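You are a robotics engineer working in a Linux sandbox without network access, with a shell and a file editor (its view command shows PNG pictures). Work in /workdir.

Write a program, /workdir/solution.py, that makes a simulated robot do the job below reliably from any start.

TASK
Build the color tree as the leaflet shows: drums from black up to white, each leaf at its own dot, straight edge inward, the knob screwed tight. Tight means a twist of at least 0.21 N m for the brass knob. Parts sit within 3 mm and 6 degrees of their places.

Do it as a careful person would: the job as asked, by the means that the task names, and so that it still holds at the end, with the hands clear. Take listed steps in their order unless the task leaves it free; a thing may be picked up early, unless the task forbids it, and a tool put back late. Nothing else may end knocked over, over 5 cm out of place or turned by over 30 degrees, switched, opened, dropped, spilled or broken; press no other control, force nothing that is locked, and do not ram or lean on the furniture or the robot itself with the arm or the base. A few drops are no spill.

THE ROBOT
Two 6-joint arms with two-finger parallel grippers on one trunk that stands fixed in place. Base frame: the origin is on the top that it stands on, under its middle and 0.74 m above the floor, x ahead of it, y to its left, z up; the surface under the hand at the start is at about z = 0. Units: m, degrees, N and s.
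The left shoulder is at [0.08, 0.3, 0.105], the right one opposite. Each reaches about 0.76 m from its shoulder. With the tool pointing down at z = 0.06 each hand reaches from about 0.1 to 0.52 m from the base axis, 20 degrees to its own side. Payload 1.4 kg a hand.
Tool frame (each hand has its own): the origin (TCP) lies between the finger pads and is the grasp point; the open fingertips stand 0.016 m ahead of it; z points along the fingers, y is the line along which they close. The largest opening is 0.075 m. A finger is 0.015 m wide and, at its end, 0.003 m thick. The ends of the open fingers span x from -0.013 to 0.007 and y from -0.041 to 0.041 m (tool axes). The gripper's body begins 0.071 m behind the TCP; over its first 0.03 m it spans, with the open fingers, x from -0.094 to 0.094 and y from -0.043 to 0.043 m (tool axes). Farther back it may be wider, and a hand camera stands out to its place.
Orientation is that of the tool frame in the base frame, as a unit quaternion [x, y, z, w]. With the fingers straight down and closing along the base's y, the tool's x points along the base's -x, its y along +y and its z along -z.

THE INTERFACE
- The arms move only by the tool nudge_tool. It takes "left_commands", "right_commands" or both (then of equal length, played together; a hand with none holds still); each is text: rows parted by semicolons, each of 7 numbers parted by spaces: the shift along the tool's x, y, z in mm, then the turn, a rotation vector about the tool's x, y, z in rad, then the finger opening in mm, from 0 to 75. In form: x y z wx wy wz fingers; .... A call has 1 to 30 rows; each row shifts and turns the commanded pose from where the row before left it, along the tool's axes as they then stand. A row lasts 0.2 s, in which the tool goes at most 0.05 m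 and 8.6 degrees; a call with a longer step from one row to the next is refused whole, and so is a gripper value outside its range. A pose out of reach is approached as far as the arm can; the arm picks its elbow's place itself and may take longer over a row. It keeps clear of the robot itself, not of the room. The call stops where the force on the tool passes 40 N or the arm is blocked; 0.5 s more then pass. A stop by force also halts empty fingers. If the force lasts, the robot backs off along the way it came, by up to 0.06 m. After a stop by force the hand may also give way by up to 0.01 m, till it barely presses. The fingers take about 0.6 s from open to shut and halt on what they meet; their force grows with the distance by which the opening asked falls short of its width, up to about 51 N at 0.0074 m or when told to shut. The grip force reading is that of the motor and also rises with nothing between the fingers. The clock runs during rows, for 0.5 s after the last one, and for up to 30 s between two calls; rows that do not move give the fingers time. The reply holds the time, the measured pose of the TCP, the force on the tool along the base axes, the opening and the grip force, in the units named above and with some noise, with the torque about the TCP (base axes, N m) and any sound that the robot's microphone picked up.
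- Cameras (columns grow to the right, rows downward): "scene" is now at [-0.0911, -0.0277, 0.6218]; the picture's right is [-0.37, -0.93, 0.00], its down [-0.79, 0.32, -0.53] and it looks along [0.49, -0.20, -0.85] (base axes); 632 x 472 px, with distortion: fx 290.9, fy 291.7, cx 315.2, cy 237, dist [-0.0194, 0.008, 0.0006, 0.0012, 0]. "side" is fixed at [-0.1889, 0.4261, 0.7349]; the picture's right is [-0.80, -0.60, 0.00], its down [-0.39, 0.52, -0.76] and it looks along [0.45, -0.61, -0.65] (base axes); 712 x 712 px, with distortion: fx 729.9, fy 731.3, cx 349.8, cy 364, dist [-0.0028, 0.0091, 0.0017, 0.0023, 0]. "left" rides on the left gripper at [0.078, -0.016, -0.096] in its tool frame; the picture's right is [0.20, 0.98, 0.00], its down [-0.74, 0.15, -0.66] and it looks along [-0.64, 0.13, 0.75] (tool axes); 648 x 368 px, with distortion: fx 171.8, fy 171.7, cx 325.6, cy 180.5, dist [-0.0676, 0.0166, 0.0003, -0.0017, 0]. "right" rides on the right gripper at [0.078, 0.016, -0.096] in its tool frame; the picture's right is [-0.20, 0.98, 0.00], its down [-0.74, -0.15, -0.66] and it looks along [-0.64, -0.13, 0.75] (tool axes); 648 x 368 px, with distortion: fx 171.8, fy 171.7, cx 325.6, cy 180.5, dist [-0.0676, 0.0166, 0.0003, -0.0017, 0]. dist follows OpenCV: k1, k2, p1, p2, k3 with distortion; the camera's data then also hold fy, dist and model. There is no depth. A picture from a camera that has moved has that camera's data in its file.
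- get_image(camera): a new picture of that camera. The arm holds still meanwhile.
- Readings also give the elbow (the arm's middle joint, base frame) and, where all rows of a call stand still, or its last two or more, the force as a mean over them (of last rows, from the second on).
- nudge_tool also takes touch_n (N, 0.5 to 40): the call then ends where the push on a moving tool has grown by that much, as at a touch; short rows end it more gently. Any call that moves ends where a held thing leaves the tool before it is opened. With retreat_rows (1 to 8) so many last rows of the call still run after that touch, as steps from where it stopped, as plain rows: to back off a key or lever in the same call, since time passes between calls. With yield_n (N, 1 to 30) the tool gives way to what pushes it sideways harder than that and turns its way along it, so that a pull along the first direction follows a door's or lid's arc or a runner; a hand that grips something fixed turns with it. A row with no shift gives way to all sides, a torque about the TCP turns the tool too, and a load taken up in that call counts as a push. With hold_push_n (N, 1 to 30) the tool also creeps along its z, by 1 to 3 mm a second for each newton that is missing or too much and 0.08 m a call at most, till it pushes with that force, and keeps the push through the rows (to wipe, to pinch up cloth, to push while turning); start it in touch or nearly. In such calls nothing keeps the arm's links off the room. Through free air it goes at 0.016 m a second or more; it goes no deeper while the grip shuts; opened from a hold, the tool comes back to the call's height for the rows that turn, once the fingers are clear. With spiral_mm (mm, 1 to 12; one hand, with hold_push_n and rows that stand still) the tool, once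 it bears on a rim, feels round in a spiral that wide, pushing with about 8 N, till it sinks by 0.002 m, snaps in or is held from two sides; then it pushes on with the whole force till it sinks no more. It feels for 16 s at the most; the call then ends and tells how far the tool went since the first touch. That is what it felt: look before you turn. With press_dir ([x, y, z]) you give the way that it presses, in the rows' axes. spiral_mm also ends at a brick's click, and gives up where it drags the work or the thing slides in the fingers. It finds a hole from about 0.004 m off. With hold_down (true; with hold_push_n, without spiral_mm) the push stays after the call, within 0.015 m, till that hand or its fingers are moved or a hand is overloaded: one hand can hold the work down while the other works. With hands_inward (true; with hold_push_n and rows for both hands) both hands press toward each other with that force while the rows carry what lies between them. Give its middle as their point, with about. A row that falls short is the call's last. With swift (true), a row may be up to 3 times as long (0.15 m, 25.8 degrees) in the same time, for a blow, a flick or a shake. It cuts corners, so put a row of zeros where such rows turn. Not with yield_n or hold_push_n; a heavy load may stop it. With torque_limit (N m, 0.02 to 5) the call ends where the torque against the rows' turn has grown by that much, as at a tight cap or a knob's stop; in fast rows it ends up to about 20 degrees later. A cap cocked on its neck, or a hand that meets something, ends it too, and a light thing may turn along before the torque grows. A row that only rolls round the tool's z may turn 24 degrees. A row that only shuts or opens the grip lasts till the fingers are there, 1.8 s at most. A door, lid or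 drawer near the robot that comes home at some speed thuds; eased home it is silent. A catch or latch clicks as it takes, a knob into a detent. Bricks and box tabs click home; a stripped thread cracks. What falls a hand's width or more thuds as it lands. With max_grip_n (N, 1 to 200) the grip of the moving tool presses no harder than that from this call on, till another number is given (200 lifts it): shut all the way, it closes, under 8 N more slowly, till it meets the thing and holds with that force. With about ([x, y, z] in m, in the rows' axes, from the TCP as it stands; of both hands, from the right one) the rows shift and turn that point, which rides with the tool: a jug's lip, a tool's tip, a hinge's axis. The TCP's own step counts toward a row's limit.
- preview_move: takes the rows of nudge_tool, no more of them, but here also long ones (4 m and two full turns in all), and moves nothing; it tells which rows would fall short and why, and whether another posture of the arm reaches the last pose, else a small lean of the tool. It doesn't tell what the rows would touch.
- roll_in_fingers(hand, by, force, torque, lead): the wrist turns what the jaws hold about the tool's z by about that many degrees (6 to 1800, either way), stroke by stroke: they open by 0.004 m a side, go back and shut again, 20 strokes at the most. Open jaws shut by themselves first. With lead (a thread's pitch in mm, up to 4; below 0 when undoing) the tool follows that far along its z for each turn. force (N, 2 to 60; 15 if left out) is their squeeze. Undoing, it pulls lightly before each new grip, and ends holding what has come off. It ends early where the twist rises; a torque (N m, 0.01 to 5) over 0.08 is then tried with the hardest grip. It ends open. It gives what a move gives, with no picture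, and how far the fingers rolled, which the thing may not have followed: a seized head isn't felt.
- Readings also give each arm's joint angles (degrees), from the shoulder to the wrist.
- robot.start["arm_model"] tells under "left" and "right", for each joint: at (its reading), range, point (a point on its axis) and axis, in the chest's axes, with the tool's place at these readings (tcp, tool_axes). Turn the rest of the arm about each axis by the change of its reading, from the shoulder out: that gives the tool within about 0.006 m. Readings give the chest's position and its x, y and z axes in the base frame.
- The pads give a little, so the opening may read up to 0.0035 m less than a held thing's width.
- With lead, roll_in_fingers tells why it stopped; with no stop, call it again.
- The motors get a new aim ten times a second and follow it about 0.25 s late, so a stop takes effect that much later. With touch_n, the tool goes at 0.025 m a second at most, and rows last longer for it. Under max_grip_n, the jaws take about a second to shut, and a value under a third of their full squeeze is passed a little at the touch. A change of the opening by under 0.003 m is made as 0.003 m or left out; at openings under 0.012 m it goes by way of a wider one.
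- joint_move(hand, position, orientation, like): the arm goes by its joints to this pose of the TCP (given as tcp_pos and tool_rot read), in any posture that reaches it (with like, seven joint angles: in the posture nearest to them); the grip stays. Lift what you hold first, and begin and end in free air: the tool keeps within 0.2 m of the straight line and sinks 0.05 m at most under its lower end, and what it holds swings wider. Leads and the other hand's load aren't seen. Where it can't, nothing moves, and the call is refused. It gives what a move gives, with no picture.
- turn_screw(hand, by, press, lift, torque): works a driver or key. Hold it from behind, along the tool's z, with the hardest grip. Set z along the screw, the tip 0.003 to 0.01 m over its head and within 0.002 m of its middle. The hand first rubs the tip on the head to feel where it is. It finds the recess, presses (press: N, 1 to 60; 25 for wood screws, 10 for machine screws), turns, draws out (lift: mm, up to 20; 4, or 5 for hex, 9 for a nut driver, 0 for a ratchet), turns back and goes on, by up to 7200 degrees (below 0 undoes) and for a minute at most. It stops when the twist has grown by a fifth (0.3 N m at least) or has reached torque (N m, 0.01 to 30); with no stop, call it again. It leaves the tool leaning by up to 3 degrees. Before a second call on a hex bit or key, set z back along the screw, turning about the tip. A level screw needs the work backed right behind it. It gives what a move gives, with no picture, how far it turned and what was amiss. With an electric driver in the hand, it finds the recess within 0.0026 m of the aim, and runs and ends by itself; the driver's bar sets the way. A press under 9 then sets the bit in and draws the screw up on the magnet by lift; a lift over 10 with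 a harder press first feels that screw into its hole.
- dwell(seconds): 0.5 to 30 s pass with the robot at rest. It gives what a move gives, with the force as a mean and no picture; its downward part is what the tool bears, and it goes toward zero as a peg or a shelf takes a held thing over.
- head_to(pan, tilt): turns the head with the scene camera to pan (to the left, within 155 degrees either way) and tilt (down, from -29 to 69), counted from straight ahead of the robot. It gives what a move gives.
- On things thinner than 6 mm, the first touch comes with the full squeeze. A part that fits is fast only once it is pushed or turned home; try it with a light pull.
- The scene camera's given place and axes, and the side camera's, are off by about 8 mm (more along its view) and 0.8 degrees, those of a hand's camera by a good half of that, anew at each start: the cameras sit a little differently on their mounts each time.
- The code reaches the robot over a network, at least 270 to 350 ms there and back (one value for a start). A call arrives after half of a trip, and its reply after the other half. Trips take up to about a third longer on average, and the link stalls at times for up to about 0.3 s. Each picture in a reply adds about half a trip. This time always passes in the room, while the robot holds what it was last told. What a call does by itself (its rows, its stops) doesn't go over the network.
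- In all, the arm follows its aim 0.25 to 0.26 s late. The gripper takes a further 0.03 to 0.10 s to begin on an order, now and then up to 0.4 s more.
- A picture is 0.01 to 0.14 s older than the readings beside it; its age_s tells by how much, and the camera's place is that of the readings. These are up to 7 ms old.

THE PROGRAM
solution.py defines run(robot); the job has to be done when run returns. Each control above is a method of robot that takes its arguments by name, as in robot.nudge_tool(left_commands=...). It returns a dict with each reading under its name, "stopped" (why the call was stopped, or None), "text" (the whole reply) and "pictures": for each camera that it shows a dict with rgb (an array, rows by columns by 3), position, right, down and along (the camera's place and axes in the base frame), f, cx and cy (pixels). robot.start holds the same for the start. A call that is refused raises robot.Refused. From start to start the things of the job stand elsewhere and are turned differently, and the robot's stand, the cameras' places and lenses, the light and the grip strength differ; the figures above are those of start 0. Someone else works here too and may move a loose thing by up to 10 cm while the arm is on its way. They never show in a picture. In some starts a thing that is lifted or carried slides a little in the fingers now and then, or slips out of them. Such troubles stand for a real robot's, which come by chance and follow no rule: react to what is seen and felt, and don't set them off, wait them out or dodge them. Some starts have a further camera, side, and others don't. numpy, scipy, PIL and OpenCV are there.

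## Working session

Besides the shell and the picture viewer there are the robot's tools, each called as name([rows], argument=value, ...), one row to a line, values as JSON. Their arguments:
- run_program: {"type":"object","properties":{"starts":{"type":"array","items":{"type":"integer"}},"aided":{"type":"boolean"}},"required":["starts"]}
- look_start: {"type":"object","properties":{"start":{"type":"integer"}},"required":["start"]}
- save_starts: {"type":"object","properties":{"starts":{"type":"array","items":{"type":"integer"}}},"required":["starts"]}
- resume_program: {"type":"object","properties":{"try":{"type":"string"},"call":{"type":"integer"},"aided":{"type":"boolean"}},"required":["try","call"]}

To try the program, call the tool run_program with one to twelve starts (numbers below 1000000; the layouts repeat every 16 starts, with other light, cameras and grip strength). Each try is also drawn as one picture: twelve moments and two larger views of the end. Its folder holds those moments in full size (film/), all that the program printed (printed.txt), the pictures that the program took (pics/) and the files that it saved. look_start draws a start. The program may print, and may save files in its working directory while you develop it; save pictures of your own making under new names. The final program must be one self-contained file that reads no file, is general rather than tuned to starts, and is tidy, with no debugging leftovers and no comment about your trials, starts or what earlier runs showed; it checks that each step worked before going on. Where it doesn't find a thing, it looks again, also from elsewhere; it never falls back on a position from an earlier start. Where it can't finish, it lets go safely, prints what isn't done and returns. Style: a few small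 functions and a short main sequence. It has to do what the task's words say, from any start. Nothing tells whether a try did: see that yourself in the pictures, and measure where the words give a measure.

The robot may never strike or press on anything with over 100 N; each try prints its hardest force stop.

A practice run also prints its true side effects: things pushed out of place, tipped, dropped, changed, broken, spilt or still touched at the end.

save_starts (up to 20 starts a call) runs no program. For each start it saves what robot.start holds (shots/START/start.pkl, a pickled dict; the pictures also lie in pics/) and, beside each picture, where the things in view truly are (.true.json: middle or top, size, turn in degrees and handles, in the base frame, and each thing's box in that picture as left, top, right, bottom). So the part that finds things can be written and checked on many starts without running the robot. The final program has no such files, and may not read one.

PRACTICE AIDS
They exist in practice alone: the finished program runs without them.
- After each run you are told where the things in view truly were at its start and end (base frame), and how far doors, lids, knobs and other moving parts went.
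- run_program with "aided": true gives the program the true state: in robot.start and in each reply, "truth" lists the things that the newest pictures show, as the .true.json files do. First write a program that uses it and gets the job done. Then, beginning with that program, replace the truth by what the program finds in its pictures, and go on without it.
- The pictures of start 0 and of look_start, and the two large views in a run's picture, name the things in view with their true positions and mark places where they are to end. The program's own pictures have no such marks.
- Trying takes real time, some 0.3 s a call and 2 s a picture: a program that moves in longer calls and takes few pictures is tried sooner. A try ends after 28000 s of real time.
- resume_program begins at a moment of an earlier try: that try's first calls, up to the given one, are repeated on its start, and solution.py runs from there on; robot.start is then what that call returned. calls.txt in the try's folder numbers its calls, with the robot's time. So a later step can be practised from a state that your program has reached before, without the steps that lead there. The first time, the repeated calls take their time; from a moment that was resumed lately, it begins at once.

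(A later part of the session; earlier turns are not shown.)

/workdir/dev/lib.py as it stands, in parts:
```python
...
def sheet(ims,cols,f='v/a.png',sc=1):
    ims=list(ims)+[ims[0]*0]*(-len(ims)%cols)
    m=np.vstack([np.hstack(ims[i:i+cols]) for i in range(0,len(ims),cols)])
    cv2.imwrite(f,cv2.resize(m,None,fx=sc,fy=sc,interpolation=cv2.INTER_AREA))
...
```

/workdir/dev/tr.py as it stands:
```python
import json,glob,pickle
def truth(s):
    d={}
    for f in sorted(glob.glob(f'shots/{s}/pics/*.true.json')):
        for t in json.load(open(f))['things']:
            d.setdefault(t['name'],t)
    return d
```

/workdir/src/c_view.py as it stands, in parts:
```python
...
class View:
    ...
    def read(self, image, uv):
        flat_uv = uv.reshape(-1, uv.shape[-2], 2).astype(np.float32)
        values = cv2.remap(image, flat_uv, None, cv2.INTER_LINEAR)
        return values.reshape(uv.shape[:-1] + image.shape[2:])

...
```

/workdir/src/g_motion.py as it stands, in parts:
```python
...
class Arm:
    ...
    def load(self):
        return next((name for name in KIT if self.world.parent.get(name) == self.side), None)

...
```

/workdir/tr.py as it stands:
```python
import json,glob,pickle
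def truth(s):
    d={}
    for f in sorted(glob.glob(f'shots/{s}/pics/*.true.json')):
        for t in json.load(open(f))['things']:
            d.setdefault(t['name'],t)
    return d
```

run_program(starts=[1], aided=true)

```text
start 1: the program ran to its end; ended at 442 s after 183 calls; force stops 0; side effects: none; picture: runs/009_start1/film.png
truly, at the start (base frame, m): color tree foot middle [0.361, 0.021, 0.087], turned 168.0 degrees; black drum middle [0.231, -0.156, 0.016], turned 64.0 degrees; dark grey drum middle [0.227, 0.193, 0.014], turned -80.0 degrees; light grey drum middle [0.145, -0.219, 0.016], turned 146.0 degrees; white drum middle [0.188, 0.12, 0.015], turned -34.0 degrees; green hue leaf middle [0.386, 0.323, 0.075], turned 2.0 degrees; red hue leaf middle [0.387, 0.277, 0.076], turned 2.0 degrees; purple hue leaf middle [0.389, 0.231, 0.076], turned 2.0 degrees; yellow hue leaf middle [0.391, 0.185, 0.075], turned 2.0 degrees; blue hue leaf middle [0.472, -0.14, 0.076], turned -1.0 degrees; pink hue leaf middle [0.472, -0.186, 0.075], turned -1.0 degrees; orange hue leaf middle [0.471, -0.232, 0.075], turned -1.0 degrees; teal hue leaf middle [0.46, -0.283, 0.075], turned -1.0 degrees; top disc middle [0.256, 0.312, 0.007], turned 62.0 degrees; brass knob middle [0.313, -0.173, 0.009], turned -155.0 degrees; leaf holder middle [0.367, 0.253, 0.012], turned -88.0 degrees
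truly, at the end (base frame, m): color tree foot middle [0.364, 0.023, 0.087], turned 166.0 degrees; black drum middle [0.231, -0.156, 0.016], turned 64.0 degrees; dark grey drum middle [0.227, 0.193, 0.014], turned -80.0 degrees; light grey drum middle [0.145, -0.219, 0.016], turned 146.0 degrees; white drum middle [0.188, 0.12, 0.015], turned -34.0 degrees; green hue leaf middle [0.386, 0.323, 0.075], turned 2.0 degrees; red hue leaf middle [0.387, 0.277, 0.076], turned 2.0 degrees; purple hue leaf middle [0.389, 0.231, 0.076], turned 2.0 degrees; yellow hue leaf middle [0.187, -0.026, 0.028], turned -64.0 degrees; blue hue leaf middle [0.472, -0.14, 0.076], turned -1.0 degrees; pink hue leaf middle [0.472, -0.186, 0.075], turned -1.0 degrees; orange hue leaf middle [0.107, 0.015, 0.002], turned 36.0 degrees; teal hue leaf middle [0.206, 0.068, 0.002], turned -95.0 degrees; top disc middle [0.256, 0.312, 0.007], turned 62.0 degrees; brass knob middle [0.313, -0.173, 0.009], turned -155.0 degrees; leaf holder middle [0.367, 0.253, 0.012], turned -88.0 degrees
[97s c31] stroke left 35 12.539 -109.826 [370.5  16.8  -0.    0.2  -0.  167.5]
[129s c44] turned [371.2  16.4  -0.    0.1   0.1  75.1] [0.365, 0.022, 0.087, 166.0, 0]
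[150s c52] grip teal 0.003 [-0.   1.  -1.3 -0.4 -0.1 -0.1]
[161s c56] meet [119.7 -79.4  47.2   3.6  -6.7  63.4]
[180s c65] taken teal 0.003 [ 3.  -2.2 -6.4  0.4  1.3 -0.5]
[207s c78] over teal [-0.7 -0.3 19.8  0.1 -0.1  0.1]
[211s c79] down teal [-6.   0.3 17.5  0.4  1.6  0.4]
[215s c81] down teal [-13.6   0.7  17.8   0.7   3.4   1. ]
[226s c86] stroke left 40 -102.154 120.000 [372.3  17.3  -0.1   0.1   0.1  75.1]
[258s c99] turned [ 373.7   20.4   -0.1   -0.1    0.  -149.5] [0.364, 0.023, 0.087, 166.0, 0]
[275s c106] grip yellow 0.003 [1.6 0.3 0.2 0.2 0.2 0.1]
[285s c110] meet [156.6  -5.8  48.8 -13.2 -20.3 -65.7]
[304s c119] taken yellow 0.000 [ -0.4  11.  -37.3  -1.7   6.1   2.2]
[331s c132] over yellow [-0.2 -0.3 20.1  0.2  0.1  0.3]
[335s c133] down yellow [ 0.4 -0.2  7.1  0.  -0.1  0.1]
[339s c135] down yellow [ 0.2  1.1 -3.4 -0.1  0.2 -0.4]
[364s c147] grip orange 0.003 [-0.2 -0.5  0.4 -0.2 -0.1  0.1]
[375s c151] meet [130.8 -20.7  48.4   3.7  -5.7  69.7]
[396s c161] taken orange 0.000 [  0.2  -7.7 -26.9   0.4   4.7  -1.3]
[423s c174] over orange [-0.5  1.6 19.8  0.2 -0.1 -0.1]
[427s c175] down orange [-1.  -0.1  9.3  0.1  0.1  0.3]
[431s c177] down orange [-0.9  1.1 -2.6  0.2  0.  -0. ]
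[441s c183] cpu 11.699
```

```bash
cd /workdir; sed -n '/c31\]/,/c86\]/p' runs/009_start1/log.txt | cut -c1-160; sed -n '/c110\]/,/c120\]/p' runs/009_start1/log.txt | cut -c1-160; ls runs/009_start1/pics | head -80 | tr '\n' ' '
```

```text
[97s c31]      right at [ 227. -361.  379.] err [-2.8  0.5 -2.9] 0.8 F [0.  1.1 0.4] M [0.03, 0.03, -0.08] w 0.075 0.100
[97s c31] stroke left 35 12.539 -109.826 [370.5  16.8  -0.    0.2  -0.  167.5]
[103s c32]      left at [360.  29. 200.] err [-0.5 -0.  -0.1] 0.2 F [-0.9  1.6 -0.8] M [0.0, -0.02, -0.01] w 0.030 0.000
[103s c33]   fit 12 l foot 0.56/112  inn [ 0.6 -1.6 -1.  -0.2 -0.   0. ]  vs truth [ 9.3 -2.6 -1.6] [-0.2 -0.1 -0.5] tilt 0
[107s c34]      left at [360.  30. 164.] err [-0.1 -0.1 -0.4] 0.3 F [-0.4 -0.1  0. ] M [-0.07, -0.01, -0.04] w 0.030 0.100
[109s c35]      left at [360.  30. 165.] err [0.2 0.5 0.3] 0.2 F [-1.5  1.7 -0.1] M [-0.1, -0.13, 0.02] w 0.008 57.900
[111s c36]      left at [359.  29. 165.] err [ -0.8  -0.3 -11.4] 1.6 F [-1.   3.2 -6.6] M [-0.3, -0.25, 0.08] w 0.008 57.900
[119s c38]      left at [366.  37. 170.] err [ 2.8  6.2 -7.1] 2.0 F [ 0.3  2.2 -2.2] M [-0.07, -0.15, 0.04] w 0.008 57.800
[121s c39]      left at [367.  37. 170.] err [  1.4   4.9 -11.7] 2.8 F [-0.7  0.8 -3.4] M [0.02, -0.16, 0.03] w 0.008 57.700
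[125s c41]      left at [366.  37. 169.] err [ 1.2  4.3 -0.9] 1.6 F [-0.3  0.4  0.1] M [0.07, 0.07, 0.01] w 0.008 57.900
[127s c42]      left at [365.  35. 170.] err [ 0.   2.8 -0.1] 1.0 F [ 0.7 -0.5  0.2] M [-0.03, -0.01, -0.02] w 0.030 0.100
[129s c43]      left at [366.  36. 207.] err [0.6 0.3 2.2] 0.7 F [-1.8  1.4 -2.2] M [-0.03, -0.04, -0.01] w 0.030 0.000
[129s c44]   fit 15 l foot 0.43/110  inn [-0.  -1.5 -0.8  0.  -0.  17.4]  vs truth [ 6.3 -5.7 -1.4] [  0.1  -0.1 -90.9] tilt 0
[129s c44] turned [371.2  16.4  -0.    0.1   0.1  75.1] [0.365, 0.022, 0.087, 166.0, 0]
[134s c45]      left at [226. 362. 382.] err [-3.1  0.5  0.1] 0.3 F [ 1.7 -0.5  1.4] M [-0.02, 0.04, 0.04] w 0.030 0.100
[139s c46]      right at [ 376. -274.  163.] err [ 0.4 -0.1 -1.7] 0.4 F [-0.3 -0.3 -0.2] M [-0.01, 0.0, 0.0] w 0.028 0.000
[139s c47]   fit 16 r right holder 0.43/43  inn [ 6.6 -4.1 -0.1  0.   0.  -0.3] 
[139s c47]   fit 16 r teal 0.08/53 BAD inn [-0.   0.6  0.  -0.1  0.  -0. ]  vs truth [6.  0.1 1. ] [-0.1  0.  -0.3] tilt 5
[143s c48]      right at [ 425. -278.  153.] err [-1.   0.  -0.8] 0.3 F [ 0.  -0.2  0.9] M [-0.04, 0.0, -0.02] w 0.028 0.000
[143s c49]   fit 17 r right holder 0.38/28  inn [ 0.2  0.4 -0.   0.   0.   0. ] 
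[143s c49]   fit 17 r teal 0.25/53  inn [-0.4 -1.3 -0.4  3.7 -1.   0.1]  vs truth [ 5.7 -1.5  0.6] [ 3.7 -1.  -0.2] tilt 5
[147s c50]      right at [ 444. -286.  127.] err [-0.5 -0.3  1.2] 0.3 F [ 0.3 -0.3 -0.2] M [-0.02, 0.04, -0.01] w 0.028 0.000
[147s c51]   fit 18 r teal 0.15/53 BAD inn [-0.   0.4 -0.8  0.6 -0.1 -0. ]  vs truth [ 5.8 -1.1  0.2] [ 3.5 -0.8 -0.2] tilt 5
[150s c52]      right at [ 444. -285.  126.] err [-0.4  1.2  0.3] 0.3 F [1.1 0.8 0. ] M [0.07, 0.03, -0.02] w 0.003 58.100
[150s c52] grip teal 0.003 [-0.   1.  -1.3 -0.4 -0.1 -0.1]
[152s c53]      right at [ 444. -284.  158.] err [-0.1  0.6 -4. ] 0.2 F [ 0.1  0.1 -1.5] M [0.0, 0.01, -0.04] w 0.003 57.600
[154s c54]      right at [ 388. -285.  187.] err [ 4.4 -0.7  0.9] 0.9 F [0.3 0.3 0.8] M [0.0, -0.01, -0.01] w 0.003 58.000
[154s c55]   fit 19 r teal 0.31/40  inn [ 0.2  1.1  0.  -0.2 -0.  -0.2]  vs truth [ 6.4 -1.5  1. ] [ 2.8 -1.4 -0.3] tilt 4
[161s c56]      right at [114. -81. 163.] err [ 1.8 -0.8 -2.6] 0.7 F [ 0.6  0.7 -0.2] M [0.01, 0.0, -0.03] w 0.003 57.900
[161s c56] meet [119.7 -79.4  47.2   3.6  -6.7  63.4]
[161s c57]   fit 20 r teal 0.31/40  inn [ 0.2  0.1  0.1 -0.1 -0.1 -0.4]  vs truth [11.8  3.4  1.1] [-0.6 -7.2 -0.8] tilt 5
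[168s c58]      left at [112.  33. 173.] err [ 0.6 -0.9  0.9] 0.3 F [-0.2  0.2  0.4] M [-0.03, -0.04, 0.01] w 0.030 0.000
[168s c59]   fit 21 l teal 0.19/43 BAD inn [-2.4  6.8 -0.5  0.  -0.3  0.5]  vs truth [5.3 5.1 0.4] [-0.5 -7.6 -0.2] tilt 5
[172s c60]      left at [147.  -7. 152.] err [-1.  -0.8 -0. ] 0.1 F [-0.7 -1.4  0.5] M [-0.01, 0.0, 0.01] w 0.030 0.000
[172s c61]   fit 22 l teal 0.09/57 BAD inn [-0.  -0.2 -0.3 -0.   0.  -0.2]  vs truth [12.8  3.8  1. ] [-0.6 -7.2 -0.9] tilt 5
[176s c62]      left at [137. -30. 122.] err [ 0.4  1.3 -1.1] 0.4 F [0.1 1.1 0.3] M [-0.14, 0.02, -0.03] w 0.030 0.300
[176s c63]   fit 23 l teal 0.16/50 BAD inn [-0.7  6.1  0.5 -0.6 -0.7  1. ]  vs truth [5.3 5.7 2.1] [-1.3 -6.9  0.2] tilt 4
[180s c65]      left at [137. -29. 123.] err [-0.5  0.7 -0.1] 0.2 F [-0.1  1.9 -0.6] M [-0.17, -0.16, -0.09] w 0.003 57.900
[180s c65] taken teal 0.003 [ 3.  -2.2 -6.4  0.4  1.3 -0.5]
[182s c66]      right at [114. -86. 160.] err [-0.3 -4.8 -3.1] 1.4 F [-0.2 -0.3 -0.7] M [0.03, 0.02, 0.02] w 0.028 0.100
[184s c67]      right at [  96. -118.  204.] err [ 0.1  2.9 -2. ] 0.6 F [ 1.1 -0.2 -1.4] M [0.04, 0.01, 0.09] w 0.028 0.200
[184s c68]   fit 25 r teal 0.31/52  inn [-0.5 -0.6 -0.6  0.3 -0.7 -0.3]  vs truth [11.4  2.4  1.3] [-0.6 -6.8 -1. ] tilt 4
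[184s c69]   fit 26 l teal 0.17/26 BAD inn [-0.9  3.9  0.8 -0.1 -0.1  0.8]  vs truth [7.3 3.6 2.7] [-0.8 -6.5 -0.1] tilt 4
[189s c70]      right at [ 227. -364.  382.] err [-2.1 -2.1  0.5] 1.3 F [ 0.2  0.9 -0.6] M [-0.02, -0.01, -0.03] w 0.028 0.100
[195s c71]      left at [230.  61. 122.] err [-1.2 -0.4 -2.8] 0.5 F [-0.4  0.2 -0.5] M [0.01, 0.0, 0.01] w 0.003 58.100
[195s c72]   fit 27 l foot 0.24/165 BAD inn [ 0.2 -1.6  0.8 -0.   0.3  0.2]  vs truth [ 7.8 -5.8  0.3] [  0.4   0.2 -90.7] tilt 0
[195s c72]   fit 27 l teal 0.30/26  inn [-0.3  3.1  0.4  0.2 -0.3  0.1]  vs truth [ 8.4 -4.3  3.5] [ 0.  -0.6 -1.1] tilt 3
[199s c73]      left at [279.  51. 103.] err [-0.  -0.6  0.4] 0.2 F [-0.6 -0.3 -0.9] M [0.02, 0.02, 0.0] w 0.003 58.000
[199s c74]   fit 28 l foot 0.25/170 BAD inn [ 0.6 -1.7  0.5  0.   0.2  0.2]  vs truth [ 9.  -4.6 -0. ] [  0.3   0.1 -90.7] tilt 0
[199s c74]   fit 28 l teal 0.29/26  inn [-0.1  0.3  0.3  0.  -0.2  0. ]  vs truth [10.5 -4.5  3.8] [ 0.1 -0.3 -0.7] tilt 4
[203s c75]      left at [288.  48.  94.] err [-0.7 -0.4 -0.4] 0.4 F [-0.3 -0.1 -0.4] M [-0.01, 0.0, -0.01] w 0.003 58.200
[203s c76]   fit 29 l foot 0.22/167 BAD inn [-0.6 -1.3  0.6 -0.   0.2  0.1]  vs truth [ 8.4 -5.6  0.1] [  0.2   0.1 -90.7] tilt 0
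[203s c76]   fit 29 l teal 0.25/26 BAD inn [ 0.1  0.2  0.1  0.  -0.1  0.1]  vs truth [10.  -6.   3.9] [ 0.4 -0.2 -0.9] tilt 4
[207s c77]      left at [289.  49.  94.] err [ 0.1  0.5 -0.1] 0.3 F [ 0.   0.4 -1.1] M [-0.04, -0.01, 0.02] w 0.003 58.200
[207s c78] over teal [-0.7 -0.3 19.8  0.1 -0.1  0.1]
[211s c79]      left at [292.  47.  90.] err [ 4.1 -1.5  7.5] 1.7 F [-0.6  0.4  1.6] M [0.01, -0.06, 0.02] w 0.003 57.900
[211s c79] down teal [-6.   0.3 17.5  0.4  1.6  0.4]
[215s c81]      left at [298.  45.  88.] err [ 9.5 -3.6 16.6] 3.6 F [-1.   0.7  3.9] M [0.05, -0.09, 0.04] w 0.003 58.400
[215s c81] down teal [-13.6   0.7  17.8   0.7   3.4   1. ]
[218s c83]      left at [295.  45.  81.] err [ 6.2 -4.2 10. ] 2.2 F [-0.1 -0.3  0.6] M [0.02, -0.05, 0.02] w 0.020 0.100
[220s c84]      left at [241.  59. 120.] err [ 0.3 -1.1 -3. ] 0.5 F [ 0.4  0.8 -0.7] M [-0.01, 0.04, 0.01] w 0.020 0.000
[220s c85]   fit 33 l foot 0.24/170 BAD inn [-1.1 -1.1  1.2 -0.1  0.3  0.2]  vs truth [ 8.  -6.   0.6] [  0.3   0.2 -90.6] tilt 0
[220s c85]   fit 33 l teal 0.14/53 BAD inn [-0.1  0.7 -0.5  0.2  0.  -0.2]  vs truth [140.7 -75.7  73.5] [   0.1   -0.2 -100. ] tilt 90
[226s c86]      left at [230. 365. 381.] err [ 0.8  3.2 -0.9] 1.0 F [ 0.9 -0.1 -2.4] M [0.0, -0.01, 0.02] w 0.020 0.000
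[285s c110]      left at [143.  31. 152.] err [-0.3  1.6 -1. ] 0.4 F [ 0.1 -0.8  0.4] M [0.01, 0.02, -0.01] w 0.003 58.400
[285s c110] meet [156.6  -5.8  48.8 -13.2 -20.3 -65.7]
[285s c111]   fit 42 l yellow 0.19/39 BAD inn [ 0.2 -1.4 -0.   0.6  0.1  0.3]  vs truth [ 19.6 -29.4  -5.7] [  0.5 -22.8  -0.3] tilt 22
[293s c112]      right at [125. -78. 196.] err [-0.3  0.3  0.8] 0.3 F [0.1 0.5 0.7] M [0.02, -0.03, -0.03] w 0.028 0.100
[293s c113]   fit 43 r yellow 0.15/52 BAD inn [ 1.  -2.7 -1.9 -0.4  0.4  0. ]  vs truth [ 18.9 -30.8  -7.6] [ -0.4 -22.5  -0.7] tilt 22
[297s c114]      right at [154. -50. 171.] err [-10.7  -5.9   2. ] 2.7 F [-1.7 -0.1  2.1] M [0.0, -0.04, 0.05] w 0.028 0.100
[297s c115]   fit 44 r yellow 0.21/46 BAD inn [ 0.1 -0.2 -0.1  0.   0.1 -0.1]  vs truth [ 18.8 -25.1  -5.9] [  1.7 -20.1  -0.6] tilt 19
[301s c116]      right at [158. -24. 130.] err [-3.8 -9.9  6.1] 1.5 F [-1.5 -5.1  4.2] M [0.23, -0.08, 0.01] w 0.028 0.000
[301s c117]   fit 45 r yellow 0.17/44 BAD inn [ 0.3  2.9  0.4 -0.9 -0.1  0.6]  vs truth [ 18.1 -14.4  -2.2] [  3.6 -11.9  -0. ] tilt 12
[304s c119]      right at [161. -21. 127.] err [ 1.3 -0.2 -1. ] 0.4 F [-2.2 -3.1  3.1] M [0.14, -0.06, -0.03] w 0.000 44.800
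[304s c119] taken yellow 0.000 [ -0.4  11.  -37.3  -1.7   6.1   2.2]
[306s c120]      left at [143.  43. 137.] err [  0.4  13.2 -15.2] 4.1 F [-1.   2.7 -0.9] M [-0.15, -0.02, 0.02] w 0.028 0.400
000_left.json 000_left.png 000_right.json 000_right.png 000_scene.json 000_scene.png 000_side.json 000_side.png 008_left.json 008_left.png 011_left.json 011_left.png 013_left.json 013_left.png 018_left.json 018_left.png 022_left.json 022_left.png 025_left.json 025_left.png 030_right.json 030_right.png 033_right.json 033_right.png 037_right.json 037_right.png 040_right.json 040_right.png 042_right.json 042_right.png 047_left.json 047_left.png 052_left.json 052_left.png 056_left.json 056_left.png 061_left.json 061_left.png 065_right.json 065_right.png 068_right.json 068_right.png 070_right.json 070_right.png 075_right.json 075_right.png 078_right.json 078_right.png 080_left.json 080_left.png 083_left.json 083_left.png 085_left.json 085_left.png 086_scene.json 086_scene.png 090_right.json 090_right.png 091_left.json 091_left.png 095_left.json 095_left.png 098_left.json 098_left.png 100_left.json 100_left.png 102_left.json 102_left.png 105_left.json 105_left.png 107_left.json 107_left.png 110_left.json 110_left.png 114_left.json 114_left.png 119_left.json 119_left.png 122_left.json 122_left.png 
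```

View /workdir/runs/009_start1/fits01.jpg

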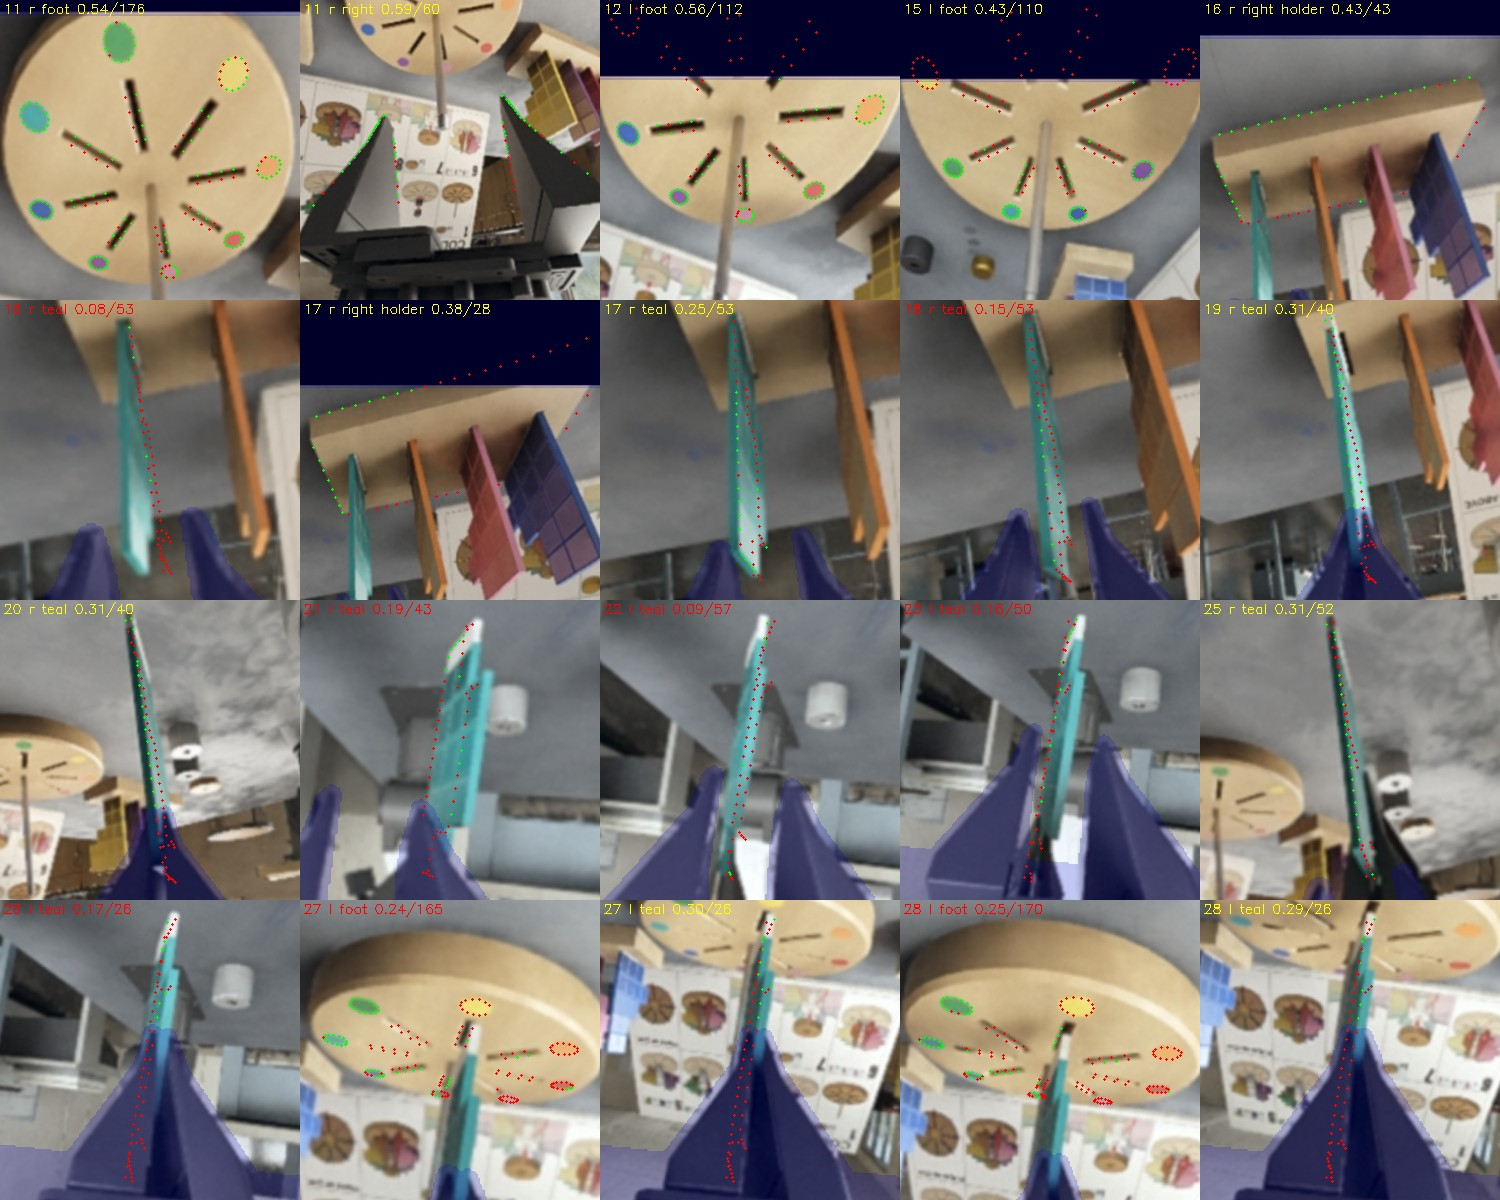

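```bash
cd /workdir; cat >> dev/lib.py <<'E'
def load_views(run):
    V=pickle.load(open(f'/workdir/runs/{run}/views.pkl','rb'))
    for v in V: v['picture']['rgb']=cv2.imdecode(v['picture']['rgb'],1)
    return {v['n']:v for v in V}
def crop(v,box=None,sc=1,g=1):
    im=v['picture']['rgb'][...,::-1]
    if box: im=im[box[1]:box[3],box[0]:box[2]]
    im=cv2.resize((255*(im/255)**g).astype(np.uint8),None,fx=sc,fy=sc,interpolation=cv2.INTER_CUBIC)
    cv2.putText(im,str(v['n']),(4,14),0,.5,(0,255,255),1)
    return im
E
cat > /tmp/a.py <<'E'
exec(open('/workdir/dev/lib.py').read())
V=load_views('009_start1')
print([(n,v['camera']) for n,v in V.items() if v['camera']=='scene'])
ims=[crop(V[n],(200,130,450,380),2,.7) for n in V if V[n]['camera']=='scene'][:3]
ims+=[crop(V[n],(200,20,450,270),2,.7) for n in (43,44,45)]
sheet(ims,3)
E
python3 /tmp/a.py
```

```text
[(24, 'scene'), (46, 'scene'), (64, 'scene'), (74, 'scene')]
```

View /workdir/v/a.png

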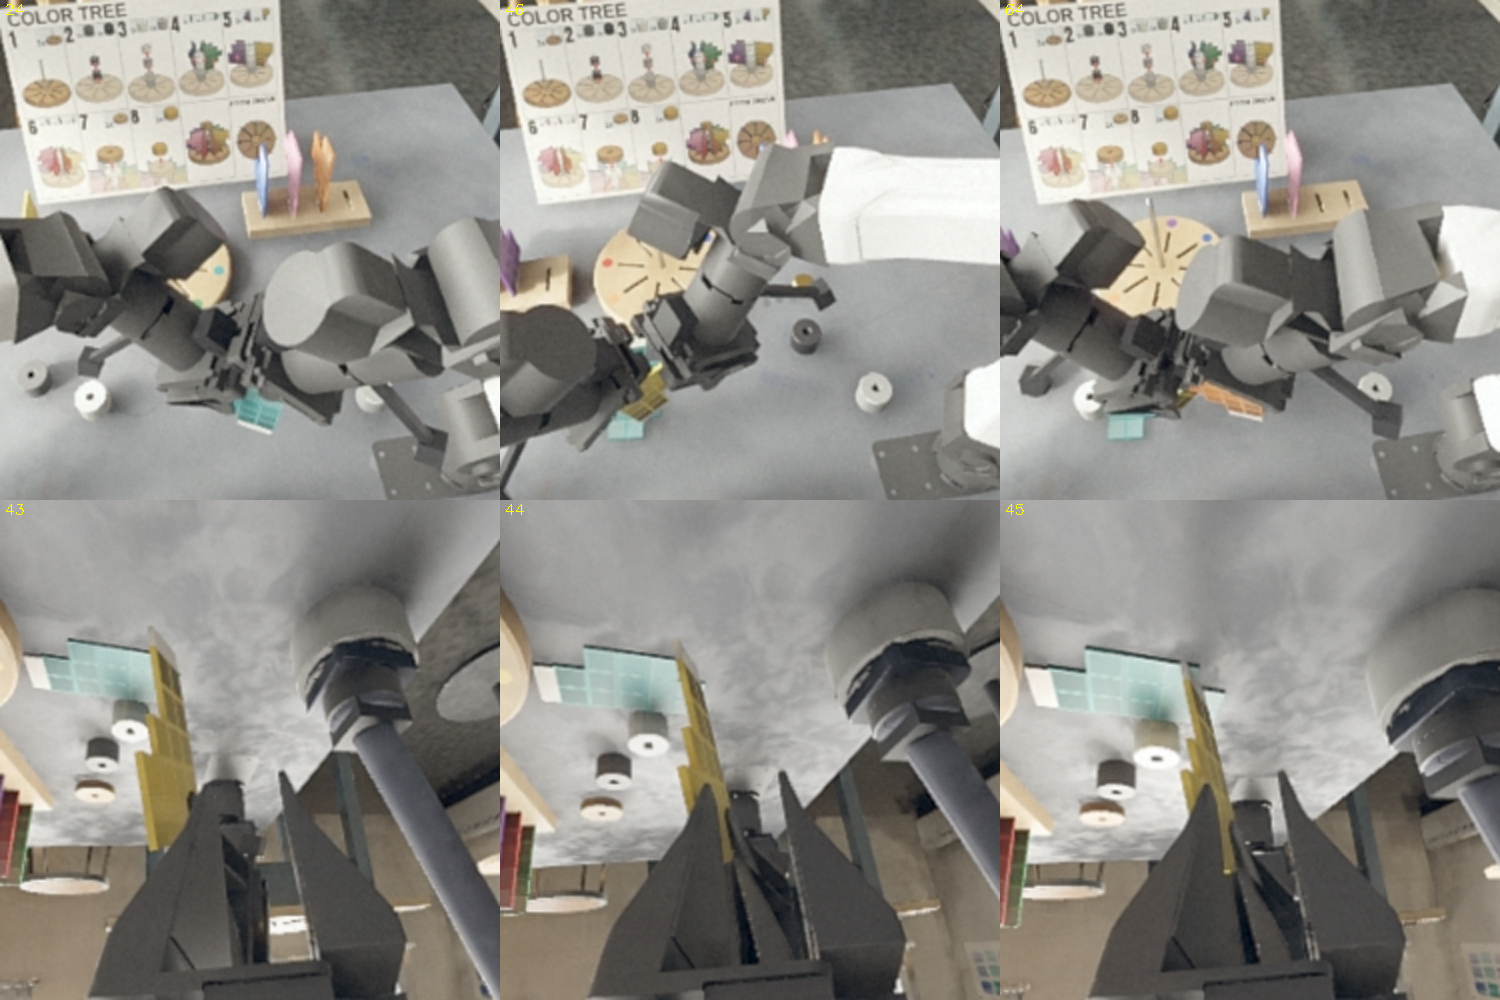

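```bash
cd /workdir && wc -l src/*.py dev/*.py && cat mk.sh
```

```text
  118 src/a_geom.py
   87 src/b_arm.py
  169 src/c_view.py
  144 src/d_kit.py
   57 src/e_belief.py
   76 src/f_world.py
  187 src/g_motion.py
   39 src/h_look.py
   93 src/i_rounds.py
  138 src/j_leaves.py
   38 dev/base.py
   21 dev/cam.py
   71 dev/dbg.py
   20 dev/e1.py
   27 dev/e2.py
   28 dev/e3.py
   25 dev/e4.py
   39 dev/e5.py
   19 dev/fit.py
   37 dev/k.py
   12 dev/kin.py
    1 dev/layouts.py
   43 dev/lib.py
   16 dev/m.py
    7 dev/mk_truth.py
   48 dev/t1.py
   26 dev/t2.py
   20 dev/t3.py
   41 dev/t4.py
   29 dev/t5.py
   29 dev/t6.py
   51 dev/t7.py
    7 dev/tr.py
    9 dev/x0.py
   21 dev/x1.py
   14 dev/x2.py
 1807 total
#!/bin/bash
# ./mk.sh dev/xxx.py : debug build with an experiment main
cat src/[a-y]_*.py dev/layouts.py dev/dbg.py "$@" > solution.py; python3 -m py_compile solution.py
```

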